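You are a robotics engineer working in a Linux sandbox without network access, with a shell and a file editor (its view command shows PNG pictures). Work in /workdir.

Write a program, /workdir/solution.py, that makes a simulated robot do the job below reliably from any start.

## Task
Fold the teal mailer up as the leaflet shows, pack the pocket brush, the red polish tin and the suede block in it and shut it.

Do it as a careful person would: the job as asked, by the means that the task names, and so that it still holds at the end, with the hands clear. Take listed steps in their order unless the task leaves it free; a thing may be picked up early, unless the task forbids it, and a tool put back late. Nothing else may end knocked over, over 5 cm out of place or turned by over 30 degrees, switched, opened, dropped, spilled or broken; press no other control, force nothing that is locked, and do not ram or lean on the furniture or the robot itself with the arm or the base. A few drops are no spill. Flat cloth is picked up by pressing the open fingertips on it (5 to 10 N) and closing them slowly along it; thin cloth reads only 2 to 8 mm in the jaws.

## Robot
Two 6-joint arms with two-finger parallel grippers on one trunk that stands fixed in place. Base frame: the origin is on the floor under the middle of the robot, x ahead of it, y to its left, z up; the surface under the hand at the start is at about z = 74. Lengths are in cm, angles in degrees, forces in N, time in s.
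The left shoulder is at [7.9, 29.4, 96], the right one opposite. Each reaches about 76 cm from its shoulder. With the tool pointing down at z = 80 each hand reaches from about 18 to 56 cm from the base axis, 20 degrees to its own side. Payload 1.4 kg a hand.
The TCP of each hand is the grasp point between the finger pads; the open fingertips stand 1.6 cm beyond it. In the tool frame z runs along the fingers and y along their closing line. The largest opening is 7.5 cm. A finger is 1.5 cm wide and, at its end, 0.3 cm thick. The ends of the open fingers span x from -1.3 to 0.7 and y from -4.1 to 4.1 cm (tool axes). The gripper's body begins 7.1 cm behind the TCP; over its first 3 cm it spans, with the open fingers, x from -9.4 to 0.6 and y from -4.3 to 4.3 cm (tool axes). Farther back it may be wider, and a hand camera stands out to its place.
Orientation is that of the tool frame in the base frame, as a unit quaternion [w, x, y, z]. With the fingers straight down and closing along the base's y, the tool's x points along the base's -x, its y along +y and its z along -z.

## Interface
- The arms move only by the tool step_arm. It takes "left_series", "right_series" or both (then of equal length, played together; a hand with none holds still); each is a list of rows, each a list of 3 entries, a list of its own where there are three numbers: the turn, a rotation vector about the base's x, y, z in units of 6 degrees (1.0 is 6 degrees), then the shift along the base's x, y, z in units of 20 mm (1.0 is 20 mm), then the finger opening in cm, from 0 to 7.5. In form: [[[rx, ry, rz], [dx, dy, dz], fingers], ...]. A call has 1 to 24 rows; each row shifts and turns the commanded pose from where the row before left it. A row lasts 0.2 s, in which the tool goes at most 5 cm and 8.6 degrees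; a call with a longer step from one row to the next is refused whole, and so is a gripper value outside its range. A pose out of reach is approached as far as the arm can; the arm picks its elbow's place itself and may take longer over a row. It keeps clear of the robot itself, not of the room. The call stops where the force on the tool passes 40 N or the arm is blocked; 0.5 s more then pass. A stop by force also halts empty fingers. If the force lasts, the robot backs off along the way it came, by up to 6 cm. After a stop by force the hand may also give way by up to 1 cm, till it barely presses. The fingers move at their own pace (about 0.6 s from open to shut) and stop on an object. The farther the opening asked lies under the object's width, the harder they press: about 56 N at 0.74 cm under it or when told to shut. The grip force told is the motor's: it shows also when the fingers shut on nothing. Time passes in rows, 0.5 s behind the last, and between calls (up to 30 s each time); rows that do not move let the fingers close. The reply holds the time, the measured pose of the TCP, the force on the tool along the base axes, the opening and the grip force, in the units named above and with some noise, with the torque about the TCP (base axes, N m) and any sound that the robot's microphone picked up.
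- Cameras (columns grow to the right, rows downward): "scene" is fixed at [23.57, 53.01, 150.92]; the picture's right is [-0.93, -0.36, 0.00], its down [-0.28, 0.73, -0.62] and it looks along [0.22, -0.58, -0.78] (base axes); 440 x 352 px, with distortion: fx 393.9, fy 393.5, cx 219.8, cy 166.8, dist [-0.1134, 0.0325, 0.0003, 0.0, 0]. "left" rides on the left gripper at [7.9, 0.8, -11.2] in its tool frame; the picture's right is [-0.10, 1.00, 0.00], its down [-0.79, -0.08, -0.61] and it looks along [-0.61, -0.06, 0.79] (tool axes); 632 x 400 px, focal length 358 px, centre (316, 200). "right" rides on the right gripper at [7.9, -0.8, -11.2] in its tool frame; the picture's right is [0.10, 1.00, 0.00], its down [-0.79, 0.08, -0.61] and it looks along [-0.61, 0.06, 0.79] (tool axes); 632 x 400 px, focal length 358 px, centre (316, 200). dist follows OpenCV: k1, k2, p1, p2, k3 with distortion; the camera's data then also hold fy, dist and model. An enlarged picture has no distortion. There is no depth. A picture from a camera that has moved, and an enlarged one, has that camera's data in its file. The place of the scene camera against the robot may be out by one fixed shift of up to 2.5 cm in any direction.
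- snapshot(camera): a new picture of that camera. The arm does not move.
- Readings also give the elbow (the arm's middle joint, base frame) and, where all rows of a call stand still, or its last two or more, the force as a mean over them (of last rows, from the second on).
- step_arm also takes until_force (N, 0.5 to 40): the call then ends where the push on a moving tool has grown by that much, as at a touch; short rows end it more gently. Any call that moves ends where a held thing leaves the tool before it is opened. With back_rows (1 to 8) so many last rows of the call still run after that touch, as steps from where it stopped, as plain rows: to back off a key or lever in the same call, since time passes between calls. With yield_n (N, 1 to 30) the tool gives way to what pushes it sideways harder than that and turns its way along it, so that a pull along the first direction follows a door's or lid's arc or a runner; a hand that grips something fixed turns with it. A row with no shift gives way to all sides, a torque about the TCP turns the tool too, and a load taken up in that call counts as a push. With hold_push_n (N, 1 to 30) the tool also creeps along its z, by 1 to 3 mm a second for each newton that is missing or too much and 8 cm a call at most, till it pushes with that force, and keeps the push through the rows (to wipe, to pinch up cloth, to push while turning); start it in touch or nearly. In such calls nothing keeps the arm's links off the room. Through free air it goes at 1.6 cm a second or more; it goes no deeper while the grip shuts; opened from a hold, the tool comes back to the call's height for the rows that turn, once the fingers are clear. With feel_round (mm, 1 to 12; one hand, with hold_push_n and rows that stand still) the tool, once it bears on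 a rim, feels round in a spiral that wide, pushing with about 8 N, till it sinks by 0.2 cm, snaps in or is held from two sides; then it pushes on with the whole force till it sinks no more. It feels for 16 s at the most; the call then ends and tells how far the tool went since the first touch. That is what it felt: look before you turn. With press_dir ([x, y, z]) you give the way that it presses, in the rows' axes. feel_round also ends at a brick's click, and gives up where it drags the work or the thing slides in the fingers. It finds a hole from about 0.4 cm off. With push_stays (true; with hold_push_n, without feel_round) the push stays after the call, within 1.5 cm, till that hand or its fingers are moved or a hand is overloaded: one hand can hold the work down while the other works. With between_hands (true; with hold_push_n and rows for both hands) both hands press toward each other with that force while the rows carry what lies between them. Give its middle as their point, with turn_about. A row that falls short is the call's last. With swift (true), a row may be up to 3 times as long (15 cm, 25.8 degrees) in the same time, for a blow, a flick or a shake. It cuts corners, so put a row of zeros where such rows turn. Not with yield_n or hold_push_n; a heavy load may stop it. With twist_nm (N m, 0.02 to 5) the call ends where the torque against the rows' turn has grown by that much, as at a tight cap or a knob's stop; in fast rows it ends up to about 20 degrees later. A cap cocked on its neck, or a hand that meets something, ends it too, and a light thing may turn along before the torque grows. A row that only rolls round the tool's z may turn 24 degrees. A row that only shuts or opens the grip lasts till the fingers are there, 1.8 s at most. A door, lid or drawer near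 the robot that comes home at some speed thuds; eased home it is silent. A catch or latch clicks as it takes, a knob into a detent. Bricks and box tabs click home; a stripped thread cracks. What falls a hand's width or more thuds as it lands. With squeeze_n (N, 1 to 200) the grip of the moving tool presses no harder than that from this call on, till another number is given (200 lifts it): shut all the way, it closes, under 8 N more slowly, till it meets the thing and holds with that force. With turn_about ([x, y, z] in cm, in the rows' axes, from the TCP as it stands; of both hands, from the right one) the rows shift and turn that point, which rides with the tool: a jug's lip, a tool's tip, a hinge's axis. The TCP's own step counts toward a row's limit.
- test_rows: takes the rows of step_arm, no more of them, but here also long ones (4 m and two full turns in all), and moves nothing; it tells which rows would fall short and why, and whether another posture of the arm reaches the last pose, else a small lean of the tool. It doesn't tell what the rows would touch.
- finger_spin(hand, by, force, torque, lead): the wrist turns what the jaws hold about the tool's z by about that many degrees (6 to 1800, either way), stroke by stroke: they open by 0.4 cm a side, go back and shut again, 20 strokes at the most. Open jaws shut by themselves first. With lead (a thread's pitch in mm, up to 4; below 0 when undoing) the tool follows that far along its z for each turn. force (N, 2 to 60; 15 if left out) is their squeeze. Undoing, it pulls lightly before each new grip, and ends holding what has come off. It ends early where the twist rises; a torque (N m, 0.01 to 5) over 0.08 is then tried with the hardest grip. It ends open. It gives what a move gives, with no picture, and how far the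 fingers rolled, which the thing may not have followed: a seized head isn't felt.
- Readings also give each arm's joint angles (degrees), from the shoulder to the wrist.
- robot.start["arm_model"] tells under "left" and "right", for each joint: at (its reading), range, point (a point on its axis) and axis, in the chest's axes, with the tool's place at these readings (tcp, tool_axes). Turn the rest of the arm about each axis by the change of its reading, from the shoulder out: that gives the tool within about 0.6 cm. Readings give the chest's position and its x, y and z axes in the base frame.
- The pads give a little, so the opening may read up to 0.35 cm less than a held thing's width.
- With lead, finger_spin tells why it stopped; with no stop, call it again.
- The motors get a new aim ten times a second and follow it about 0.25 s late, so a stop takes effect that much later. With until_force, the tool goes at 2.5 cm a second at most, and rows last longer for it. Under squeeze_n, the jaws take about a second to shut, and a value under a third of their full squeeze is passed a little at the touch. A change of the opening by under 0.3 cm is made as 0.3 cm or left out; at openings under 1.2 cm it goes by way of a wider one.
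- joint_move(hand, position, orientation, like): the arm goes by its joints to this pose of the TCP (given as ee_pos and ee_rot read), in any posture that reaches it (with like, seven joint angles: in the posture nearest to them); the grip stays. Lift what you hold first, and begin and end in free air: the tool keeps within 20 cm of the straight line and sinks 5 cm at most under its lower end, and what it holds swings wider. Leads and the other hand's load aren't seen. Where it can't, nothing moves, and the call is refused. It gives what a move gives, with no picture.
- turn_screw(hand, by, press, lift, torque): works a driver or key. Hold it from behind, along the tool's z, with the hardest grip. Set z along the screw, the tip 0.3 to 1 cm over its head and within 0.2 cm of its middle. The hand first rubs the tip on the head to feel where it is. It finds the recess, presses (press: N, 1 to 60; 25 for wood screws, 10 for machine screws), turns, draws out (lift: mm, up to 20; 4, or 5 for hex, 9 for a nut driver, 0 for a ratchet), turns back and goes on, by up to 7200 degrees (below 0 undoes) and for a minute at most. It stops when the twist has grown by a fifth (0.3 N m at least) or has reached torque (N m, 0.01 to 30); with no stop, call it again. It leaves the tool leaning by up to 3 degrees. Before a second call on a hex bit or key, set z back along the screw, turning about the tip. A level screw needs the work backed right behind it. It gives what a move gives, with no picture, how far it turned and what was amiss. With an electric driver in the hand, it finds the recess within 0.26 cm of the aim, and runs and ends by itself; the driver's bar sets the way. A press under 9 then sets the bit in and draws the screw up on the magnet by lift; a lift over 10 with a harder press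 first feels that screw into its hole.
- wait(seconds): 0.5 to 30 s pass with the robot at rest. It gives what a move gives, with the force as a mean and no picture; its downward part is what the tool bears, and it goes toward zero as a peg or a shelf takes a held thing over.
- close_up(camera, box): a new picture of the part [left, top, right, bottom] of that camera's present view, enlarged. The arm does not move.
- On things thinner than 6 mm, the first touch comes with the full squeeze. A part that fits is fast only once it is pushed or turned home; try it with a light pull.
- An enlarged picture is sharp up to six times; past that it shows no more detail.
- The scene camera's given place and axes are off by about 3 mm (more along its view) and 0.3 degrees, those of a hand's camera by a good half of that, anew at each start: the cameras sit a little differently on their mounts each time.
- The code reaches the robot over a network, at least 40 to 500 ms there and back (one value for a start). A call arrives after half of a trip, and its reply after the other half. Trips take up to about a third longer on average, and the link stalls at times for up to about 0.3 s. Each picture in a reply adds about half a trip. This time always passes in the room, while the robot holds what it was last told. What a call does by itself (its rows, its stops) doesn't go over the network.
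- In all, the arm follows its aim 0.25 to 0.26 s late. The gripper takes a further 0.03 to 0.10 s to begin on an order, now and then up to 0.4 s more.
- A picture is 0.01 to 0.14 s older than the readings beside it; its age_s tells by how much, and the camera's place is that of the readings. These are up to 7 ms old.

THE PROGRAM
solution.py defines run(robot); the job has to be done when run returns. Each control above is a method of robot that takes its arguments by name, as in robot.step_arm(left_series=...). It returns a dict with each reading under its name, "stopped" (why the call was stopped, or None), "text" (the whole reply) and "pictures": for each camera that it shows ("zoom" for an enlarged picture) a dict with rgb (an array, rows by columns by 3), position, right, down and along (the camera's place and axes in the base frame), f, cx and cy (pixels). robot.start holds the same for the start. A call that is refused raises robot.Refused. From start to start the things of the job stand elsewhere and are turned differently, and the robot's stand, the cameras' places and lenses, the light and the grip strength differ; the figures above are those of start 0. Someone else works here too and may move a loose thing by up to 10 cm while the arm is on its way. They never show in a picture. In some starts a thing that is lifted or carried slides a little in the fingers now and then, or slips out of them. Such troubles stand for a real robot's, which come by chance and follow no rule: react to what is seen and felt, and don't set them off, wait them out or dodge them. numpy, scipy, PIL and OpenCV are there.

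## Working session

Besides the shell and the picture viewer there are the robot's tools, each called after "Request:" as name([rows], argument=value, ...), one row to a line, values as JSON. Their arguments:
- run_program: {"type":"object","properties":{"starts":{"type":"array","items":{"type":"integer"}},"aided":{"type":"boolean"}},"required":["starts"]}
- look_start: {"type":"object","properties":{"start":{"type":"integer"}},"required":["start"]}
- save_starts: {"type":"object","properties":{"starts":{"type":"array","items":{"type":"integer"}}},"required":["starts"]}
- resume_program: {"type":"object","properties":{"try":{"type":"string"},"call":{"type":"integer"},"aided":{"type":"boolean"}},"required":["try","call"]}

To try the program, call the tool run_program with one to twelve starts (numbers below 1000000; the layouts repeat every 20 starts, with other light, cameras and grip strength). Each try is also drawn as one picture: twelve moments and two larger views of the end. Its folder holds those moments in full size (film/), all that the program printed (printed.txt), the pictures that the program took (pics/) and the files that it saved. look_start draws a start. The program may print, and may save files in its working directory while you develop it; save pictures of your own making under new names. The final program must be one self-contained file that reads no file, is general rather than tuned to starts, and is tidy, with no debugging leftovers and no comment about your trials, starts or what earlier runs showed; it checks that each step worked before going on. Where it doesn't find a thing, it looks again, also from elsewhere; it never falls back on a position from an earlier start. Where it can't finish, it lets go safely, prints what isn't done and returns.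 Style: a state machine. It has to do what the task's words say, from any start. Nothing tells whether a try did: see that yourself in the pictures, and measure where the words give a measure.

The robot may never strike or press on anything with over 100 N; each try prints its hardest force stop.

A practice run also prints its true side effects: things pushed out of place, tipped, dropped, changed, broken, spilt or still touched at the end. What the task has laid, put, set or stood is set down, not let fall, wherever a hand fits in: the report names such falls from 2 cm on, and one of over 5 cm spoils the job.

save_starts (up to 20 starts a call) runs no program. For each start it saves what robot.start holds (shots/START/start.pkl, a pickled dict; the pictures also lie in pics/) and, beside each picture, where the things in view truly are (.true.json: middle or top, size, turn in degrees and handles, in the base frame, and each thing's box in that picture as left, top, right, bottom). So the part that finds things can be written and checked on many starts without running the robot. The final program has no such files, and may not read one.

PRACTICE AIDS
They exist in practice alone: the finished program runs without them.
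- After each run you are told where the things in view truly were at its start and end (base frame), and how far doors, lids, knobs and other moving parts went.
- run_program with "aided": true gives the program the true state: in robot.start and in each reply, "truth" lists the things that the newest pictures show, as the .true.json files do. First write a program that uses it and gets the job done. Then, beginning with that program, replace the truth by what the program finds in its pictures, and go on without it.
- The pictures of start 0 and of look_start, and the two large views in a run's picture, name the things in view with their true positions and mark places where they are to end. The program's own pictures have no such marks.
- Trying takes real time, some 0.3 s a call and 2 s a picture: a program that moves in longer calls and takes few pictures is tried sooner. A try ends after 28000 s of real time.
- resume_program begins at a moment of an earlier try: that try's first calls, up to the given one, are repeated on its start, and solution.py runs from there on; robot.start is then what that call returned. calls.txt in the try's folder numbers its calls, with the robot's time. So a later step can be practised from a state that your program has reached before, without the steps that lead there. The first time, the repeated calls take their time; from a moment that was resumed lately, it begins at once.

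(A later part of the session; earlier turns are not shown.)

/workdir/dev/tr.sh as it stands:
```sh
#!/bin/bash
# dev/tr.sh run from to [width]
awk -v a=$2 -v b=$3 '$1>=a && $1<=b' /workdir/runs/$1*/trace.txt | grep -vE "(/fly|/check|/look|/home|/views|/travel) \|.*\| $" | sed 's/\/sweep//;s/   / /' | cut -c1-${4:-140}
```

```bash
cd /workdir && cat dev/src/h_fold.py
```

```text
# ---------------------------------------------------------------- front and back wall

BOX_PLACE = {'x': 43.0, 'y': 0.0}
BACK_CREASE, FRONT_CREASE = vec(4.85, 0, 0.1), vec(-4.85, 0, CARD / 2)
WALL = 5.16


def lift_off(bench, hand):
    bench.back_off(hand, 10, rise=1.0)


def press_down(bench, hand, spot, R, force):
    """Holds the blank down with a fingertip."""
    spot = spot + (CARD + lowest_corner(R)) * Z
    bench.fly(hand, spot - 10 * R[:, 2], R, 0)
    bench.take_hold(hand, 'floor', lift_off)
    bench.go(hand, Stop(spot + 0.5 * Z))
    bench.go(hand, Stop(spot, push=-force * Z), PAUSE, pace=0.5)


def claw_front(bench, hand, top=25):
    """Lifts the front wall's edge off the table: one finger bears on the floor while the other claws at the edge."""
    side = bench.lid_side
    span, heel = WALL + 0.9, vec(-3.95, -2.5 * side, CARD)
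    R, down = pointing(-Z, side * Y), -19 * Z
    toward_heel = np.sign(R[:, 1] @ X)

    def pose(angle, gap, lift=0.0):
        tilt = turn(angle * Y)
        return heel - tilt @ X * gap / 2 + lift * Z, tilt @ R

    bench.fly(hand, pose(-1.3, span + 0.7, 8)[0], R, span + 0.7)
    hand.finger = toward_heel * (span + 0.7) * 0.15
    bench.go(hand, *(Stop(*pose(-1.3, span + 0.7, lift)) for lift in (1.8, 1.1, 0.6, 0.3)),
             Stop(*pose(-1.3, span + 0.7), push=down), pace=1.5)
    bench.go(hand, Stop(*pose(-1.3, span), span - 0.8), PAUSE, PAUSE, PAUSE, pace=0.1, squeeze_n=12)
    hand.finger = toward_heel * span / 2
    bench.go(hand, *(Stop(*pose(angle, span - 0.1), span - 1) for angle in np.linspace(-1.3, top, 5)[1:]), pace=1)
    bench.go(hand, Stop(*pose(top, OPEN), OPEN, -3 * Z), Stop(*pose(0.8 * top, OPEN, 1.5), push=NO_PUSH),
             Stop(*pose(0, OPEN, 8.5)), pace=1.5, squeeze_n=FULL_SQUEEZE)
    bench.expect({'front': max(9, bench.mailer['front'])})


def loosen_front(bench):
    hand = bench.hands[-bench.lid_side]
    bench.home(bench.other(hand))
    claw_front(bench, hand)


def loosen_back(bench):
    """Bends the back crease by lifting the front end; with the floor pressed down again, the lid then stands up."""
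    side = bench.lid_side
    holder, lifter = bench.hands[side], bench.hands[-side]
    blade, b = slanted(-X, 55, side * Y), -2.5 * side
    press_down(bench, holder, 7 * X, slanted(X, 40, side * Y), 14)
    edge = vec(-4.85 - WALL, b, -0.05)
    bench.fly(lifter, edge - 1.3 * X + 2 * Z - 5 * blade[:, 2], blade, 0)
    bench.go(lifter, Stop(edge - 1.3 * X + 1.2 * Z), Stop(edge - 1.3 * X), pace=1)
    bench.go(lifter, Stop(edge + 0.7 * X), pace=0.6)
    arc = Arc(BACK_CREASE + b * Y, -X, Z, ramp([0, 15], [14.1, 13.8]), blade, 0.25)
    bench.sweep(lifter, arc, (0, 15, 30, 52, 76), ramp([0, 15, 30], [4, 20, 12]))
    bench.go(lifter, *arc.stops(76, 20, step=15), Stop(vec(-12, b, 4.5)), Stop(vec(-13, b, 13)))
    bench.release(holder)
    bench.expect({'back': 30})
    hold_floor(bench, lifter)


def hold_floor(bench, hand):
    """Holds the floor down from over the front wall, with the hand low enough for the lid to come over it."""
    foot = slanted(-X, 60, bench.lid_side * Y)

    def slide_out(bench, hand):
        bench.go(hand, Stop(push=NO_PUSH), Stop(vec(-4.8, 0, 1.2)), Stop(vec(-4.8, 0, 1.2) - 12 * foot[:, 2]))

    if not bench.holds_by(hand, 'floor'):
        bench.fly(hand, vec(-5, 0, 12), foot, 0)
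        bench.take_hold(hand, 'floor', slide_out)
        bench.go(hand, Stop(vec(-2.5, 0, 8)), Stop(vec(-3.3, 0, 4)), Stop(vec(-3.8, 0, 0.7)), pace=1)
        bench.go(hand, Stop(vec(-3.8, 0, 0.45), push=-10 * Z))


def lid_end_height(mailer):
    return mailer.points(np.array([list(PANELS).index('tuck')]), vec(24, 0, 0)[None])[0, 2] - TABLE


def raise_back(bench):
    """Folds the back wall far over, so that it springs back to upright."""
    side, start = bench.lid_side, bench.mailer['back']
    lifter, holder = bench.hands[side], bench.hands[-side]
    blade = slanted(X, 55, side * Y)
    arc = Arc(BACK_CREASE, X, Z, ramp([0, 45, 57, 72, 95], [17, 17, 12, 8, 4.5]), blade, 0.25)
    hold_floor(bench, holder)
    if start < 40:
        height = min(2.0, lid_end_height(bench.mailer) - 1.8)
        bench.fly(lifter, vec(26, 0, height + 1), blade, 0)
        bench.go(lifter, Stop(vec(21.5, 0, height)))
        angles = [10, 45, 57, 72, 95, 115, 139]
    else:
        bench.fly(lifter, arc.place(start - 25), blade, 0)
        angles = [start - 25] + [angle for angle in (57, 72, 95, 115, 139) if angle > start - 15]
    bench.expect({'back': 100})
    bench.sweep(lifter, arc, angles, ramp([25, 65], [0, 11]), gain=0.3, most=11)
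    bench.go(lifter, Stop(push=vec(-1.5, 0, -3)))
    bench.release(holder)
    try:
        for first, last in ((139, 150), (150, 158), (158, 167)):
            bench.go(lifter, *arc.stops(first, last, ramp([135, 142, 150, 160, 167], [12, 18, 50, 95, 120]),
                                        ramp([135, 148, 160], [1.2, 3.5, 4]), step=4), pace=1.5)
    except Halted:
        pass
    back = arc._replace(radius=4.3)
    bench.go(lifter, *back.stops(160, 70, step=18), Stop(vec(10, 0, 5)), Stop(vec(14, 0, 7)))
    bench.expect({'back': 92, 'lid': 4, part(LEFT, 'back ear'): -42, part(RIGHT, 'back ear'): -42})


def on_front(angle, height, b):
    return FRONT_CREASE + vec(-height * cos(angle), b, height * sin(angle))


def carry(bench, hand, goal):
    """Slides the mailer, which the hand holds, to the goal."""
    held, (place, R) = bench.holds[hand], hand.goal
    place, R = held.mailer.axes.T @ (place - held.mailer.place), held.mailer.axes.T @ R
    steps = steps_to(bench.mailer, goal)
    way = on_the_way(held.mailer, steps, 7)[1:]
    bench.body.play({hand: hand.line([Stop(mailer.at(place), mailer.axes @ R) for mailer in way], 2, 7.5)})
    bench.holds[hand], bench.mailer = held._replace(mailer=way[-1]), bench.mailer.moved(steps)


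def raise_front(bench):
    """Pinches the front wall, stands it up and swings the mailer round by it, its front to the robot."""
    side, start = bench.lid_side, bench.mailer['front']
    hand, b, gap = bench.hands[-side], -3 * side, 2.5

    def pinch(angle, height=3.7):
        return on_front(angle, height, b), slanted(-X, 90 - angle, side * Y)

    def slip_off(bench, hand):
        bench.go(hand, Stop(*pinch(70), push=NO_PUSH), Stop(*pinch(60), 3), PAUSE, PAUSE, Stop(*pinch(60, 10)),
                 squeeze_n=FULL_SQUEEZE)

    bench.home(bench.other(hand))
    if start < 25:
        start, R, up = 29, pinch(29)[1], vec(sin(29), 0, cos(29))
        lower_tip = [vec(a, b, z) + gap / 2 * up for a, z in ((-11.5, 2), (-11.5, 1.2), (-11.3, 0.05), (-8.9, 0.05))]
        bench.fly(hand, lower_tip[0] - 4 * R[:, 2], R, gap)
        bench.go(hand, Stop(lower_tip[1]), Stop(lower_tip[2]), pace=1)
        bench.go(hand, Stop(lower_tip[3]), pace=0.6)
        bench.go(hand, Stop(on_front(20, 3.8, b) + 0.5 * up, opening=1.2), Stop(*pinch(29), 0), PAUSE, PAUSE, PAUSE,
                 squeeze_n=40)
    else:
        start = max(start, 40)
        bench.fly(hand, *pinch(start, 10), 3.5)
        bench.go(hand, Stop(*pinch(start)), Stop(opening=0), *[PAUSE] * 4, squeeze_n=40)
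    bench.take_hold(hand, 'front edge', slip_off)
    bench.go(hand, *(Stop(*pinch(angle), push=-3 * Z) for angle in np.linspace(start, 103, 11)[1:]),
             Stop(*pinch(90), push=NO_PUSH))
    bench.expect({'front': 90})
    carry(bench, hand, Mailer({**BOX_PLACE, 'heading': 15 * side}))
    bench.release(hand)
    bench.expect({'front': 52})


def front_grip(hand, angle, height=1.1):
    return (on_front(angle, height, 4.6 * hand.side),
            turn((angle - 90) * Y) @ leaning(0, 28 * hand.side, hand.side * Y))


def tilt_front(bench, hand, first, last):
    bench.go(hand, *(Stop(*front_grip(hand, angle), push=-12 * Z) for angle in np.linspace(first, last, 5)[1:]), PAUSE)
    bench.expect({'front': last})


def hold_front(bench, hand):
    """Holds the mailer down by the foot of its front wall, with that wall upright and square to the robot."""
    def slip_off(bench, hand):
        rest = 85 if bench.locked else 68
        place, R = front_grip(hand, rest)
        bench.go(hand, Stop(push=-3 * Z), Stop(place, R, push=NO_PUSH), Stop(opening=1.5), PAUSE,
                 Stop(place - R[:, 2], opening=3.2), PAUSE, Stop(place - 8 * R[:, 2]), squeeze_n=FULL_SQUEEZE)
        bench.expect({'front': 90 if bench.locked else 55})

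    if bench.holds_by(hand, 'front'):
        return
    if bench.holds:
        free_hands(bench)
        bench.look(hand, {'front': (30, 95)})
    start = np.clip(bench.mailer['front'] + 5, 55, 90)
    bench.fly(hand, *front_grip(hand, start, 9), 3.6)
    bench.take_hold(hand, 'front', slip_off)
    bench.go(hand, Stop(*front_grip(hand, start, 2.7)))
    bench.go(hand, Stop(opening=1.5), Stop(*front_grip(hand, start, 1.2)), Stop(opening=0), PAUSE, PAUSE, PAUSE,
             pace=0.6, squeeze_n=25)
    bench.go(hand, *(Stop(*front_grip(hand, angle), push=-3 * Z) for angle in np.linspace(start, 90, 5)[1:]))
    bench.expect({'front': 90})
    square = Mailer({**BOX_PLACE, 'heading': 0})
    if np.abs(square.points()[CARD_PANEL == 0] - bench.mailer.points()[CARD_PANEL == 0]).max() > 1:
        bench.go(hand, Stop(push=NO_PUSH))
        carry(bench, hand, square)
    bench.go(hand, Stop(push=-12 * Z), PAUSE)
    bench.look(bench.other(hand))


def free_hands(bench):
    for hand in list(bench.holds):
        bench.release(hand)
        bench.home(hand)


# ---------------------------------------------------------------- ears and side walls

SIDE_WALL = ('outer', 'top', 'inner')
WALL_JAWS = leaning(-31, 0, -X)


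def wall_grip(hand):
    return vec(0.2, 7.84 * hand.side, 2.6), leaning(-46, 0, -X)


def hold_wall(bench, hand):
    """Holds the mailer down by the finished side wall on the hand's side."""
    place, R = wall_grip(hand)

    def slip_off(bench, hand):
        bench.go(hand, Stop(push=NO_PUSH), Stop(opening=2.5), PAUSE, PAUSE, Stop(place - 7 * R[:, 2]),
                 squeeze_n=FULL_SQUEEZE)

    if bench.holds_by(hand, 'wall'):
        return
    free_hands(bench)
    bench.fly(hand, place - 6 * R[:, 2], R, 3)
    bench.take_hold(hand, 'wall', slip_off)
    bench.go(hand, Stop(place), Stop(opening=0), PAUSE, PAUSE, PAUSE, squeeze_n=20)
    bench.go(hand, Stop(push=-11 * Z), PAUSE)
    bench.look(bench.other(hand))


def hold_for(bench, side):
    """Has the other hand hold the mailer for work on this side."""
    (hold_wall if part(-side, 'outer') in bench.locked else hold_front)(bench, bench.hands[-side])


def push_ear(bench, hand, wall, R, angles, moment):
    side, inward = hand.side, X if wall == 'front' else -X
    arc = Arc(vec(0, 7.84 * side, 1.6) - 4.85 * inward, side * Y, inward, 3.3, R, 0.4)
    behind = arc.place(angles[0]) - 1.5 * arc.outward(angles[0] + 90) - inward * (angles[0] < -45)
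    bench.fly(hand, behind + 5 * side * Y + 3 * Z, value_at(angles[0], R), 0)
    bench.go(hand, Stop(behind), Stop(arc.place(angles[0])))
    bench.sweep(hand, arc, angles, moment, gain=0.3, most=4)
    rest = min(angles[-1], 165) / 2
    bench.go(hand, *arc.stops(angles[-1], rest - 15, step=20), Stop(arc.place(rest - 15) + 3 * side * Y + 2 * Z))
    bench.expect({part(side, f'{wall} ear'): rest})


def fold_ear(bench, side, wall):
    """Folds an ear far over, so that it springs back to nearly square."""
    def blade(angle):
        out = level(side * np.interp(angle, [0, 90, 168], [100, 85, 80]))
        return slanted(out, 45, out)

    def under_wing(angle):
        """Behind the mailer the wrist leans forward, away from the leaflet."""
        return leaning(np.interp(angle, [-20, 30], [-16, 0]), side * np.interp(angle, [-60, 0], [45, 55]), -X)

    hand, now = bench.hands[side], bench.mailer[part(side, f'{wall} ear')]
    if wall == 'front':
        push_ear(bench, hand, wall, blade, (min(now - 30, 20), 45, 90, 157), ramp([-10, 10, 40], [0, 4, 3.5]))
        return
    if now < 40:
        push_ear(bench, hand, wall, under_wing, (min(now, 0) - 30, 0, 50, 105), ramp([-50, -20, 40], [0, 4, 3.5]))
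    push_ear(bench, hand, wall, turn(-30 * Y) @ leaning(0, 47 * side, -X) @ turn(90 * side * Z), (20, 90, 171),
             ramp([45, 75], [0, 3.5]))


def roll_wall(bench, side):
    """Stands the outer wall up and rolls the inner wall over the ears and down inside."""
    def at(b, z, a=0.0):
        return vec(a, b * side, z)

    hand, holder = bench.hands[side], bench.hands[-side]
    by_front = bench.holds_by(holder, 'front')
    blade = slanted(side * Y, 55, -X)
    arc = Arc(at(8.08, 0.1), side * Y, Z, 7.1, blade, 0.0)
    if bench.mailer[part(side, 'outer')] < 20:
        grip, R = front_grip(holder, 90) if by_front else wall_grip(holder)
        lift, roll = (1.0, 3) if by_front else (0.6, 4)
        bench.fly(hand, at(21, 2, -1.5) - 5 * blade[:, 2], blade, 0)
        bench.go(hand, Stop(at(20.5, 1.5, -1.5)), Stop(at(20.2, 0.3, -1.5)), pace=1.5)
        bench.go(holder, Stop(push=NO_PUSH), Stop(grip + lift * Z, turn(roll * side * X) @ R), PAUSE, pace=0.3)
        bench.go(hand, Stop(at(17.9, 0.3, -1.5)), Stop(at(17.6, 1.7, -1)), pace=1)
        bench.go(holder, Stop(grip, R), Stop(push=-12 * Z), pace=0.3)
        if by_front:
            tilt_front(bench, holder, 90, 78)
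        bench.go(hand, Stop(at(16.8, 2.6), push=at(-1.5, 1.5)), Stop(at(15.6, 2.3), push=at(-2.5, 1)),
                 Stop(at(14.9, 2.2), push=at(-2.5, 1.5)), pace=0.7)
        angles = (17, 40, 70, 90)
    else:
        arc = arc._replace(radius=4.5)
        bench.fly(hand, arc.place(12) + 6 * side * Y + Z, blade, 0)
        bench.go(hand, Stop(arc.place(12)))
        if by_front:
            tilt_front(bench, holder, 90, 78)
        angles = (12, 50, 90)
    bench.expect({part(side, 'outer'): 90})
    bench.sweep(hand, arc, angles, ramp([20, 40, 70], [14, 10, 10]), most=12)
    if by_front:
        tilt_front(bench, holder, 78, 91)

    inner_finger = np.sign(WALL_JAWS[:, 1] @ at(-1, 0))

    def tip(b, z, gap, push=NO_PUSH, R=WALL_JAWS):
        return Stop(at(b, z, -0.3) - inner_finger * gap / 2 * R[:, 1], R, gap, push)

    bench.go(hand, tip(9.5, 7.6, 0, R=leaning(-15, 35 * side, -X)), tip(10.8, 8.5, 0), tip(10.8, 8.5, OPEN), PAUSE,
             pace=1)
    hand.finger = inner_finger * OPEN / 2
    bench.go(hand, tip(8, 8.8, OPEN, at(-2, 0)), tip(5.8, 8.2, OPEN, at(-2, -1)), PAUSE, tip(4.3, 6.2, OPEN, at(-1, -2)),
             PAUSE, tip(4.5, 4, OPEN, at(0, -2.3)), PAUSE, tip(5.1, 2.4, OPEN, at(1, -2)), PAUSE, pace=1)
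    hand.finger = 0.0
    bench.expect({part(side, name): 90 for name in (*SIDE_WALL, 'front ear', 'back ear')})
    bench.go(hand, Stop(at(8.2, 2, -0.3), opening=5, push=-Z), PAUSE, squeeze_n=10)


def right_back_wall(bench, side):
    """Pushes the back wall upright: while it leans out, its ear keeps the side wall from going down."""
    hand, behind = bench.hands[side], vec(7.5, 6.3 * side, 3.8)
    bench.fly(hand, behind + 6 * side * Y + 2 * Z, leaning(-12, 58 * side, -X), 0)
    bench.go(hand, Stop(behind), Stop(behind - 2.4 * X, push=-1.8 * X), PAUSE, PAUSE, Stop(behind, push=NO_PUSH),
             Stop(behind + 7 * side * Y + 3 * Z), pace=1)
    bench.expect({'back': 90})


def straddle_wall(bench, side):
    """Stands up a wall that is rolled but has sprung out, and brings the fingers down on both sides of it."""
    def outer_tip(b, z, gap, lean, push=NO_PUSH):
        R = turn(-lean * side * X) @ WALL_JAWS
        outward = R[:, 1] * np.sign(R[1, 1] * side)
        return Stop(vec(-0.3, b * side, z) - gap / 2 * outward, R, gap, push)

    hand = bench.hands[side]
    bench.fly(hand, *outer_tip(18, 6, 6.5, 35)[:3])
    bench.go(hand, outer_tip(13, 2.6, 6.5, 35), outer_tip(8.4, 3.2, 6.5, 35, -2 * side * Y), PAUSE,
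             outer_tip(8.3, 3, 4.8, 15, -2 * side * Y), outer_tip(8.3, 2, 4.2, 0, -side * Y), PAUSE, pace=1, squeeze_n=10)
    bench.expect({part(side, name): 90 for name in SIDE_WALL})


def lock_wall(bench, side):
    """Squeezes the rolled wall at its foot, drags its tab down into the slot and presses on its top till it clicks."""
    def at(b, z):
        return vec(-0.3, b * side, z)

    hand, jaws = bench.hands[side], WALL_JAWS
    bench.go(hand, Stop(at(7.1, 1.4), None, 2.6, NO_PUSH), PAUSE, PAUSE, Stop(at(7.5, 1.3), opening=1.2), PAUSE, PAUSE,
             Stop(at(7.85, 1.3), opening=0), PAUSE, PAUSE, PAUSE, squeeze_n=10)
    for squeeze in (18, 28, 40, 52):
        if hand.gap > 0.85:
            bench.go(hand, PAUSE, PAUSE, PAUSE, squeeze_n=squeeze)
    closed = 0.4 < hand.gap <= 0.85
    if closed:
        bench.go(hand, PAUSE, PAUSE, Stop(push=-12 * Z), PAUSE, squeeze_n=8)
        bench.go(hand, Stop(push=-8 * Z), PAUSE, PAUSE, squeeze_n=4)
    bench.go(hand, Stop(push=NO_PUSH), Stop(opening=2.5 if closed else OPEN), PAUSE, PAUSE,
             Stop(at(7.85, 2.2) - 7 * jaws[:, 2]), squeeze_n=FULL_SQUEEZE)
    if closed:
        top = at(7.84, 5.3 + lowest_corner(jaws))
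        bench.go(hand, Stop(top + 2 * Z, opening=0), PAUSE, PAUSE, Stop(top + 0.4 * Z))
        bench.go(hand, Stop(top, push=-14 * Z), PAUSE, Stop(push=NO_PUSH), Stop(top + 4 * Z), pace=0.8)
```

```bash
cd /workdir && cat dev/src/a_base.py
```

```text
"""Folds the teal mailer, packs brush, tin and block in it and shuts it.

Lengths are in cm and angles in degrees. A pose is (place, rotation matrix); a hand's place is the
point between its fingertips. The mailer's frame stands in the middle of its floor, with x toward
the lid and z up.
"""
import itertools
from collections import Counter, namedtuple
from contextlib import suppress

import cv2
import numpy as np
from scipy.ndimage import distance_transform_edt, map_coordinates
from scipy.optimize import least_squares, minimize
from scipy.spatial import cKDTree
from scipy.spatial.distance import cdist
from scipy.spatial.transform import Rotation

TABLE = 74.0
LEFT, RIGHT = 1, -1
SIDE_NAME = {LEFT: 'left', RIGHT: 'right'}
X, Y, Z = np.eye(3)


class Setback(Exception):
    """A step did not work."""


class Halted(Setback):
    """The robot stopped short of what it was told."""


# ---------------------------------------------------------------- geometry

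def sin(angle):
    return np.sin(np.radians(angle))


def cos(angle):
    return np.cos(np.radians(angle))


def bearing(vector):
    return np.degrees(np.arctan2(vector[1], vector[0]))


def wrapped(angle):
    return (angle + 180) % 360 - 180


def vec(*coordinates):
    return np.array(coordinates, float)


def level(angle):
    """The level direction with this bearing."""
    return vec(cos(angle), sin(angle), 0)


def unit(vector):
    return np.asarray(vector, float) / np.linalg.norm(vector)


def turn(vector):
    """Rotation matrix of a rotation vector."""
    return cv2.Rodrigues(np.radians(np.asarray(vector, float)))[0]


def turn_between(start, end):
    """Rotation vector that takes one orientation to another."""
    return Rotation.from_matrix(end @ start.T).as_rotvec(degrees=True)


def pointing(fingers, camera):
    """Orientation of a hand whose fingers point one way and whose camera stands out the other."""
    z = unit(fingers)
    x = unit(camera - z * (z @ camera))
    return np.column_stack([x, np.cross(z, x), z])


def slanted(toward, angle, camera):
    """Orientation of a hand that points down with its wrist leaning one way by the angle."""
    return pointing(-toward * sin(angle) - Z * cos(angle), camera)


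def leaning(along_x, along_y, camera):
    """Orientation of a hand that points down with its wrist leaning toward x and y by these angles."""
    return pointing(-np.array([sin(along_x) / cos(along_x), sin(along_y) / cos(along_y), 1]), camera)


# ---------------------------------------------------------------- arms

FINGERTIP = np.array([0, 0, 1.6])
WRIST_TO_TCP = np.array([4.4, 0, 16.64])
FLANGE = np.array([[0, 0, 1], [0, 1, 0], [-1, 0, 0]], float)
JOINT_LOW = np.array([-148, -88, 2, -88, 2, -118.0])
JOINT_HIGH = np.array([173, 118, 175, 88, 178, 118.0])
JOINT_PLAY = np.array([0.27, 0.85, 0.47, 0.35, 0.42, 0.41])
JOINT_STIFFNESS = np.radians([80, 80, 80, 12, 11, 10]) * 100  # N cm a degree
OPEN = 7.5
NO_PUSH = np.zeros(3)
FULL_SQUEEZE = 200

# A stop on a hand's way; what is left out stays as it was. The push is the force to exert there.
Stop = namedtuple('Stop', 'place R opening push', defaults=[None] * 4)
PAUSE = Stop()


def shoulder(side):
    return np.array([6.0, 30.0 * side, 96.0])


def arm_chain(side, q):
    """Elbow, forearm's end, wrist, TCP and tool orientation at these joint angles."""
    R = turn(-side * q[0] * Z)
    place = shoulder(side) + R @ [2, 0, 0]
    R = R @ turn(q[1] * Y)
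    elbow = place + R @ [0, 0, 26.4]
    R = R @ turn((q[2] - 90) * Y)
    forearm = elbow + R @ [24.5, 0, 6]
    R = R @ turn(q[3] * Y)
    wrist = forearm + R @ [7.4, 0, 0]
    R = R @ turn(side * (q[4] - 90) * Z) @ turn(-side * q[5] * X) @ FLANGE
    return elbow, forearm, wrist, wrist + R @ WRIST_TO_TCP, R


def arm_joints(side, tcp, R):
    """Joint angles that give this pose of the TCP, or None where it is out of reach."""
    wrist = tcp - R @ WRIST_TO_TCP - shoulder(side)
    swing = bearing(wrist)
    M = turn(-swing * Z) @ R @ FLANGE.T
    yaw = np.degrees(np.arcsin(np.clip(M[1, 0], -1, 1)))
    pitch = (bearing([M[0, 0], -M[2, 0]]) + 90) % 360 - 90
    roll = bearing(((turn(pitch * Y) @ turn(yaw * Z)).T @ M)[1:, 1])
    out, up = np.hypot(*wrist[:2]) - 2 - 7.4 * cos(pitch), wrist[2] + 7.4 * sin(pitch)
    upper, lower = 26.4, np.hypot(24.5, 6)
    stretch = (out ** 2 + up ** 2 - upper ** 2 - lower ** 2) / (2 * upper * lower)
    if abs(stretch) > 1:
        return None
    bend = np.degrees(np.arccos(stretch))
    lift = bearing([up, out]) - bearing([upper + lower * cos(bend), lower * sin(bend)])
    elbow = bend + bearing([24.5, 6])
    return np.array([-side * swing, lift, elbow, pitch - lift - elbow + 90, 90 + side * yaw, -side * roll])


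class Hand:
    """One arm: what it reads, what it was told, and by how much its readings are off."""

    def __init__(self, side, reply):
        self.side, self.name = side, SIDE_NAME[side]
        self.errors = np.zeros(15)  # joint zeros, shoulder's shift and turn, camera's turn
        self.finger = 0.0  # where on the closing line pushes act
        self.adrift = False  # whether a stop has left it unsure what the arm was last told
        self.read(reply)
        self.rest()
        self.opening = min(self.gap, OPEN)

    def read(self, reply):
        rotation = Rotation.from_quat(np.roll(reply[f'{self.name}_ee_rot'], -1)).as_matrix()
        self.reading = np.array(reply[f'{self.name}_ee_pos'], float), rotation
        self.posture = [float(angle) for angle in reply[f'{self.name}_joint angles']]
        self.q = arm_joints(self.side, *self.reading)
        if self.q is None:
            self.q = np.delete(self.posture, 2)
        self.gap = float(reply[f'{self.name}_finger_gap'])
        self.force = np.array(reply[f'{self.name}_contact_force'], float)

    def rest(self):
        """Takes the arm's present place as its aim."""
        self.aim, self.told, self.play, self.push = self.q.copy(), self.reading, np.zeros(6), NO_PUSH

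    def pose_at(self, q, errors=None):
        errors = self.errors if errors is None else errors
        *_, tcp, R = arm_chain(self.side, q + errors[:6])
        lean, root = turn(errors[9:12]), shoulder(self.side)
        return root + errors[6:9] + lean @ (tcp + R @ FINGERTIP - root), lean @ R

    def joints_for(self, place, R, margin=1.0):
        """Readings at which the fingertips truly have this pose, or None."""
        back, root = turn(-self.errors[9:12]), shoulder(self.side)
        q = arm_joints(self.side, root + back @ (place - R @ FINGERTIP - root - self.errors[6:9]), back @ R)
        if q is None:
            return None
        q -= self.errors[:6]
        return q if np.all(q > JOINT_LOW + margin) and np.all(q < JOINT_HIGH - margin) else None

    def joints_near(self, place, R, q):
        """Like joints_for, but at a joint's end the hand may lean a little otherwise; q lies close by."""
        def miss(angles):
            reached, reached_R = self.pose_at(angles)
            return np.append(100 * (reached - place), turn_between(R, reached_R))

        exact = self.joints_for(place, R)
        if exact is not None:
            return exact
        low, high = np.maximum(JOINT_LOW + 1, [-180, -180, 18, -180, -180, -180]), JOINT_HIGH - 1
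        near = least_squares(miss, np.clip(q, low, high), bounds=(low, high), xtol=1e-4)
        if np.linalg.norm(near.fun) > 12:
            raise Setback(f'the {self.name} hand does not reach {np.round(place)}')
        return near.x

    @property
    def pose(self):
        return self.pose_at(self.q)

    @property
    def goal(self):
        return self.pose_at(self.aim)

    def levers(self, q, finger=0.0):
        """How far a fingertip moves for a radian of each joint; finger is its place on the closing line."""
        def tip(angles):
            place, R = self.pose_at(angles)
            return place + finger * R[:, 1]
        return np.array([tip(q + 0.01 * step) - tip(q) for step in np.eye(6)]) / np.radians(0.01)

    @property
    def felt(self):
        """The force that the fingertip exerts, from how far the joints lag behind what they were told."""
        told = arm_joints(self.side, *self.told)
        lag = (self.aim if told is None else told) - self.q
        levers = self.levers(self.q, self.finger) / (JOINT_STIFFNESS * JOINT_PLAY)[:, None]
        return np.linalg.lstsq(levers, lag / JOINT_PLAY, rcond=None)[0]

    def order(self, q, push):
        """The pose to ask for so that the arm gets to q, led by as much as its joints stick and give."""
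        give = self.levers(q, self.finger) @ push / JOINT_STIFFNESS if push.any() else 0
        return arm_chain(self.side, np.clip(q + self.play + give, JOINT_LOW + 0.5, JOINT_HIGH - 0.5))[3:]

    def row(self, q, opening, push):
        """The row of step_arm for these joint angles; what is too long for one row is left for the next."""
        self.play = np.clip(self.play + 8 * (q - self.aim), -JOINT_PLAY, JOINT_PLAY)
        tcp, R = self.order(q, push)
        shift, twist = tcp - self.told[0], turn_between(self.told[1], R)
        share = 1 / max(1, np.linalg.norm(shift) / 4.9, np.linalg.norm(twist) / 8.4)
        self.told = self.told[0] + shift * share, turn(twist * share) @ self.told[1]
        self.aim, self.opening, self.push = q, opening, push
        return [list(twist * share / 6), list(shift * share / 2), float(opening)]

    def line(self, stops, pace, swivel=6.0):
        """(joints, opening, push) for each row of a straight way through the stops."""
        q, (place, R), opening, push, way = self.aim, self.goal, self.opening, self.push, []
        for stop in stops:
            end, end_R, opening, end_push = (old if new is None else new
                                             for old, new in zip((place, R, opening, push), stop))
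            twist = turn_between(R, end_R)
            count = max(np.linalg.norm(end - place) / pace, np.linalg.norm(twist) / swivel)
            count = max(1, int(np.ceil(max(count, np.linalg.norm(end_push - push) / 3) - 0.05)))
            for share in np.arange(1, count + 1) / count:
                q = self.joints_near(place + (end - place) * share, turn(twist * share) @ R, q)
                way.append((q, opening, push + (end_push - push) * share))
            place, R, push = end, end_R, end_push
        return way

    def swing(self, ends, opening):
        """Like line, but straight in the joints from one set of angles to the next: for free air."""
        way = []
        for start, end in zip([self.aim] + ends, ends):
            poses = [self.pose_at(q) for q in np.linspace(start, end, 9)]
            count = 8 * max(max(np.linalg.norm(b[0] - a[0]) / 3.2, np.linalg.norm(turn_between(a[1], b[1])) / 6.4)
                            for a, b in zip(poses, poses[1:]))
            way += [(q, opening, NO_PUSH) for q in np.linspace(start, end, 2 + int(count))[1:]]
        return way

    def compliance(self, direction):
        """By how much the fingertip gives way to a newton along the direction."""
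        levers = self.levers(self.q, self.finger) @ direction
        return levers @ np.radians(levers / JOINT_STIFFNESS)


class Body:
    """Both arms."""

    def __init__(self, robot):
        self.robot = robot
        self.hands = {side: Hand(side, robot.start) for side in (LEFT, RIGHT)}
        self.clicks = 0

    def play(self, ways, **options):
        """Plays the ways of one or both hands together."""
        length = max(map(len, ways.values()))
        for first in range(0, length, 24):
            series = {f'{hand.name}_series': [hand.row(*way[min(i, len(way) - 1)])
                                              for i in range(first, min(first + 24, length))]
                      for hand, way in ways.items()}
            try:
                reply = self.robot.step_arm(**series, **options)
            except self.robot.Refused as refusal:
                self.halt(refusal)
            self.clicks += 'click' in str(reply.get('heard'))
            for hand in self.hands.values():
                hand.read(reply)
            stopped = reply['stopped'] or next((reply[key] for key in reply if 'out of reach' in key), None)
            if stopped:
                self.halt(stopped)

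    def halt(self, reason):
        for hand in self.hands.values():
            hand.rest()
            hand.adrift = True
        raise Halted(str(reason))

    def anchor(self, hand):
        """Tells the arm outright, in free air, the pose that the rows should have added up to."""
        with suppress(self.robot.Refused):
            hand.read(self.robot.joint_move(hand=hand.name, position=hand.told[0].tolist(), like=hand.posture,
                                            orientation=np.roll(Rotation.from_matrix(hand.told[1]).as_quat(), 1).tolist()))
            hand.adrift = False
```

```bash
cd /workdir && for s in 6 7 10 12; do echo "=== $s"; n=$(grep -m1 "STATE fold_flaps" runs/082_start$s/log.txt | cut -d' ' -f1); dev/tr.sh 082_start$s $((n-8)) $((n+22)) 170; done
```

```text
=== 6
401 let_go:5 |r e[-0.4 0 -0.2] F[0 0 -1] g3.2 | 
402 let_go:6 |r e[-0.3 -0.2 -0.2] F[-2 -1 4] g3.2 | 
403 pack:36 |r e[-0.3 0 -0.2] F[-1 -1 3] g3.2 | 
403 STATE pack_things t=804 
406  saw views_into_box:6 [43.4 0.6 360.6] d[0 0.6 0.6] LT=90(96) LI=90(84) m34/0.76 0.1s
409  saw views_into_box:6 [43.3 0.5 361 ] d[-0.1 0.5 1 ] LT=90(96) m52/0.89 0.0s
409  saw views_into_box:14 [43.3 0.5 360.9] d[-0.1 0.5 0.9] LT=90(96) m86/0.85 0.0s
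409  inspect_box brush[43.9 5.2 -0.8]*d[-0.2 0.7 -0.8] tin[43.7 -0.6 0.7]*d[-0.1 0.6 0 ] block[42.4 -0.9 1.8]*d[-0.1 0.6 1.8]
409 STATE fold_flaps t=816 
412 hold_wall:13 |l e[0 0 -0.5] F[0 0 -1] g0.6 | M[43.4 -0.2 0.1 0 0 ]
413 hold_wall:14 |l e[-0.2 0 -0.8] F[0 1 -12] g0.6 | 
415  saw hold_wall:15/look [43.3 0.4 360.9] d[-0.1 0.6 0.9] LT=90(96) LI=90(84) m60/0.85 0.1s
417 pinch_wing:14 |r e[-0.3 -0.1 -0.6] F[0 1 0] g3.3 | 
418 pinch_wing:16 |r e[0.8 -0.6 0.3] F[-2 4 -1] g3.2 | M[43.3 -0.2 0.3 -1 1 ] L=15 RW=19 block[42.3 -1.4 77.1 -1 1 ]
419 pinch_wing:17 |r e[1 -0.7 0.4] F[-1 4 -2] g3.2 | M[43.2 -0.2 0.1 -1 0 ] L=17 RW=13 block[42.3 -1.5 76.9 -1 0 ]
420 pinch_wing:20 |r e[0 -0.6 -0.2] F[-1 0 -0] g0.0 | L=4 RW=7
421 slip_off:1 |l e[0.1 0.1 -0.1] F[-5 1 6] g2.5 | 
422 hold_lid:8 |r e[-0.4 -1.3 -2.8] F[-1 0 -1] g0.0 | B=91 L=8 RW=11
423 hold_lid:9/look |l e[-0.1 -0.1 -0.2] F[-1 1 7] g7.5 | tin[43.5 -1.2 75.1 196 0 ]
424  saw hold_lid:9/look [43 0.4 359.1] d[-0.1 0.6 1.1] L=10(8) LT=90(95) RW=172(11) m50/0.67 0.4s
427 pinch_wing:14 |l e[-0.1 0 -0.3] F[0 -1 -1] g3.3 | M[43 -0.2 0.1 -2 0 ] RW=10 brush[43.9 4.4 75.2 178 0 ]
428 pinch_wing:16 |l e[-0.1 -0.3 0.2] F[1 -2 -1] g3.3 | M[40.7 -0.7 0.1 8 0 ] LW=4 RW=7 brush[40.7 4 75.2 188 0 ] tin[41.3 -1.6 75.1 206 0 ] block[40 -2.1 76.9 8 0 ]
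429 pinch_wing:17 |l e[0.3 0 0.2] F[1 -2 -1] g3.3 | brush[40.5 4 75.2 189 0 ]
430 pinch_wing:20 |l e[-0.2 0 -0.3] F[0 1 1] g0.1 | L=6 LW=2
431 slip_off:1 |l e[0.1 0.1 -0.1] F[0 -1 -1] g6.2 | M[39 -1 0.1 18 0 ] LW=4 brush[38.2 3.7 75.2 198 0 ] tin[39.7 -1.8 75.1 216 0 ] block[38.5 -2.5 76.9 18 0 ]
=== 7
409 let_go:5 |r e[-0.3 -0.3 -0.1] F[2 1 -2] g3.2 | M[43.7 0.2 0.1 -1 0 ] block[43.2 -4.9 75.1 0 0 ]
410 let_go:6 |r e[0.1 -0.2 -0.4] F[1 0 0] g3.2 | tin[44.8 0.1 75.1 209 0 ]
411 pack:36 |r e[0 0.3 -0.4] F[0 0 0] g3.2 | 
411 STATE pack_things t=833 
414  saw views_into_box:6 [43.4 0 -1.5] d[-0.3 -0.2 -0.5] LT=90(94) LI=90(85) m36/0.75 0.2s
417  saw views_into_box:6 [43.5 0 -1.1] d[-0.2 -0.2 -0.1]  m56/0.84 0.2s
417  saw views_into_box:14 [43.5 0 -1.4] d[-0.2 -0.2 -0.4]  m94/0.81 0.2s
417  inspect_box brush[44.2 4.1 -3 ]*d[-0.2 -0.5 -2 ] tin[44.6 0 48.4]*d[-0.2 -0.1 0 ] block[42.9 -5.2 -0.4]*d[-0.3 -0.3 -0.4]
417 STATE fold_flaps t=845 
420 hold_wall:13 |l e[0.2 -0.1 -0.4] F[1 0 -1] g0.6 | M[43.6 -0.1 0.1 -1 0 ]
421 hold_wall:14 |l e[0 0 -0.6] F[0 0 -11] g0.6 | 
423  saw hold_wall:15/look [43.3 -0.3 -1.3] d[-0.3 -0.2 -0.3] LT=90(95) m53/0.77 0.2s
425 pinch_wing:14 |r e[-0.3 0 -0.7] F[0 1 -1] g3.3 | 
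426 pinch_wing:16 |r e[1 -0.3 0.2] F[-2 3 -1] g3.3 | L=17 RW=15 block[43.1 -5.1 75.3 -1 1 ]
427 pinch_wing:17 |r e[1.2 -0.4 0.4] F[-2 2 -2] g3.3 | block[43 -5 75.1 -2 0 ]
428 pinch_wing:20 |r e[0.4 -0.4 -0.3] F[0 1 0] g0.0 | L=4 RW=6
429 slip_off:1 |l e[0.3 -0.2 0.1] F[-4 1 5] g2.5 | 
430 hold_lid:8 |r e[-0.4 -1 -3.1] F[-1 0 -1] g0.0 | M[43.2 0 0.1 -4 0 ] B=91 L=7 RW=8 tin[44.4 0 75.1 205 0 ] block[42.5 -5 75.1 -4 0 ]
432  saw hold_lid:9/look [42.9 -0.1 -4.7] d[-0.3 -0.1 0.3] L=9(6) LT=90(94) RW=172(8) m50/0.66 0.4s
434 pinch_wing:13/fly |l e[0.1 0 -0.2] F[0 -1 0] g3.3 | brush[44.2 4.4 75.2 -5 0 ] block[42.3 -5 75.1 -4 0 ]
435 pinch_wing:14 |l e[0 -0.1 -0.3] F[1 -1 -1] g3.3 | 
436 pinch_wing:16 |l e[0.1 -0.3 0.2] F[1 -2 -2] g3.3 | M[40.9 -0.5 0.1 6 0 ] LW=3 RW=6 brush[41.1 4.1 75.2 6 0 ] tin[42 -0.3 75.1 216 0 ] block[41.1 -5.5 75.1 7 0 ]
437 pinch_wing:17 |l e[0.4 -0.1 0.3] F[1 -2 -2] g3.3 | M[40.7 -0.5 0.1 7 0 ] brush[40.8 4 75.2 7 0 ]
438 pinch_wing:20 |l e[0.2 0.3 -0.2] F[0 0 -1] g0.0 | LW=2
439 slip_off:1 |l e[0.3 0.1 -0.1] F[0 -2 -1] g6.2 | M[39.1 -0.7 0.1 16 0 ] brush[38.6 3.8 75.2 16 0 ] tin[40.3 -0.4 75.1 225 0 ] block[40.2 -5.6 75.1 17 0 ]
=== 10
438 let_go:5 |r e[-0.2 0 0.1] F[1 0 -2] g3.2 | 
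439 let_go:6 |r e[-0.1 -0.1 -0.3] F[-2 0 4] g3.2 | 
440 pack:36 |r e[0 0.1 0 ] F[-2 -1 3] g3.2 | 
440 STATE pack_things t=854 
443  saw views_into_box:6 [43.1 -0.3 -1 ] d[0.2 -0.7 0 ] LT=90(94) LI=90(85) RT=90(95) m44/0.93 0.0s
446  saw views_into_box:6 [43.2 -0.3 -0.8] d[0.3 -0.7 0.2] LT=90(94) RT=90(95) RI=90(84) m48/0.95 0.0s
446  saw views_into_box:14 [43.1 -0.3 -0.9] d[0.2 -0.7 0.1] LT=90(94) RT=90(95) RI=90(84) m92/0.93 0.1s
446  inspect_box brush[43.9 4 175.9]*d[0.2 -0.8 -3.1] tin[43.8 -1.8 -1.2]*d[0.2 -0.8 0 ] block[43 -2.1 -1 ]*d[0.2 -0.7 -1 ]
446 STATE fold_flaps t=866 
449 hold_wall:13 |l e[0.3 -0.1 -0.2] F[2 -1 -2] g0.6 | M[42.9 0.1 0.1 -1 0 ] LI=86 brush[43.7 4.6 75.2 -1 0 ] block[42.8 -1.6 76.9 0 0 ]
450 hold_wall:14 |l e[0 -0.3 -0.4] F[3 0 -14] g0.6 | 
452  saw hold_wall:15/look [43.1 -0.6 -0.8] d[0.2 -0.7 0.2] LT=90(95) RT=90(95) RI=90(84) m67/0.96 0.0s
454 pinch_wing:14 |r e[0.1 0 -0.1] F[0 1 -1] g3.4 | 
455 pinch_wing:16 |r e[1.1 -0.3 0.5] F[-2 4 -2] g3.3 | B=92 L=15 RW=14
456 pinch_wing:17 |r e[1.3 -0.6 0.7] F[-2 3 -2] g3.3 | 
457 pinch_wing:20 |r e[0.5 -0.5 0 ] F[-1 1 -0] g0.0 | L=2 RW=7
458 slip_off:1 |l e[0 -0.2 0.2] F[-1 1 2] g2.5 | 
459 hold_lid:8 |r e[-0.3 -1.2 -3.1] F[0 1 -1] g0.0 | M[42 0.2 0.1 -8 0 ] RW=5 brush[43.3 4.6 75.2 -8 0 ] tin[42.5 -1.2 75.1 115 0 ] block[41.7 -1.5 76.9 -7 0 ]
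461  saw hold_lid:9/look [42.3 -0.4 -7.8] d[0.3 -0.6 0.2] L=4(1) RT=90(95) RI=90(84) RW=172(5) m52/0.69 0.5s
463 pinch_wing:14 |l e[0.1 -0.1 -0.1] F[2 -1 -0] g3.4 | 
464 pinch_wing:16 |l e[0 -0.5 0.1] F[1 -1 -0] g3.4 | M[40.2 -0.1 0.1 3 0 ] LW=3 brush[40.7 4.4 75.2 2 0 ] tin[41 -1.4 75.1 126 0 ] block[40.2 -1.8 76.9 3 0 ]
465 pinch_wing:17 |l e[0.3 -0.4 0.2] F[1 -1 -0] g3.4 | L=4 brush[40.5 4.4 75.2 3 0 ]
466 pinch_wing:20 |l e[0 0 -0] F[1 0 -0] g0.0 | L=1
467 slip_off:1 |l e[0.2 0 -0.1] F[1 -1 -1] g6.2 | M[38.4 -0.3 0.1 14 0 ] brush[38 4.2 75.2 13 0 ] tin[39.4 -1.4 75.1 137 0 ] block[38.7 -2 76.9 14 0 ]
468 slip_off:3 |l e[0.1 0 0.1] F[0 1 -0] g6.2 | M[38.2 -0.3 0.1 15 0 ] brush[37.8 4.2 75.2 14 0 ]
=== 12
439  saw recover:7/check [45.2 0.6 8.6] d[0.5 -0.4 -0.4]  m120/0.76 0.3s
441  saw views_into_box:6 [45 0.4 8.3] d[0.3 -0.6 -0.7]  m56/0.78 0.2s
444  saw views_into_box:6 [45.2 0.6 8.7] d[0.5 -0.4 -0.3]  m44/0.86 0.0s
444  saw views_into_box:14 [45.1 0.5 8.5] d[0.4 -0.5 -0.5]  m102/0.82 0.3s
444  inspect_box brush[44.4 5.2 2.3]*d[0.2 -0.5 -5.7] tin[45.6 0.1 0.7]*d[0.5 -0.4 0 ] block[45.8 -4.9 9.9]*d[0.4 -0.5 -0.1]
444 STATE fold_flaps t=847 
447 hold_wall:13 |l e[0 0.2 -0.5] F[0 0 -1] g0.6 | 
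448 hold_wall:14 |l e[-0.1 0.3 -0.6] F[0 0 -11] g0.6 | 
450  saw hold_wall:15/look [45.1 0.4 8.6] d[0.4 -0.5 -0.4]  m60/0.94 0.0s
453 pinch_wing:14 |r e[0 -0.1 -0.3] F[3 2 -1] g3.3 | 
454 pinch_wing:16 |r e[0.9 -0.8 0.2] F[0 5 -1] g3.3 | L=18 RW=19
455 pinch_wing:17 |r e[1.2 -0.9 0.5] F[0 5 -2] g3.3 | RW=13
456 pinch_wing:20 |r e[0.5 -0.7 0 ] F[1 2 -1] g0.0 | L=6 RW=6
457 slip_off:1 |l e[0.1 0.1 0 ] F[-4 1 5] g2.5 | 
458 hold_lid:8 |r e[-0.2 -1.4 -3 ] F[2 3 -2] g0.0 | M[44.2 0.9 0.1 5 0 ] B=91 brush[44 5.6 75.2 185 0 ] tin[44.6 0.4 75.1 -13 0 ] block[44.6 -4.5 75.1 187 0 ]
460  saw hold_lid:9/look [44.9 0.6 5.3] d[0.7 -0.3 0.3] L=9(7) RW=172(7) m55/0.76 0.5s
462 pinch_wing:14 |l e[-0.2 0.2 0 ] F[2 -3 -1] g3.3 | 
463 pinch_wing:16 |l e[-0.1 -0.3 0.4] F[1 -3 -1] g3.3 | M[42.3 0.3 0.1 16 0 ] LW=3 brush[41.2 4.9 75.2 195 0 ] tin[42.7 -0.1 75.1 -3 0 ] block[43.6 -4.9 75.1 197 0 ]
464 pinch_wing:17 |l e[0.3 -0.1 0.3] F[1 -3 -1] g3.3 | M[42.1 0.2 0.1 16 0 ] L=9 brush[41 4.9 75.2 196 0 ]
465 pinch_wing:20 |l e[-0.2 0.2 -0.1] F[0 0 0] g0.0 | LW=1
466 slip_off:1 |l e[0 0.1 -0.1] F[1 -2 -1] g6.2 | M[40.4 -0.3 0.1 26 0 ] brush[39 4.3 75.2 204 0 ] tin[41 -0.5 75.1 7 0 ] block[42.7 -5.1 75.1 208 0 ]
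```

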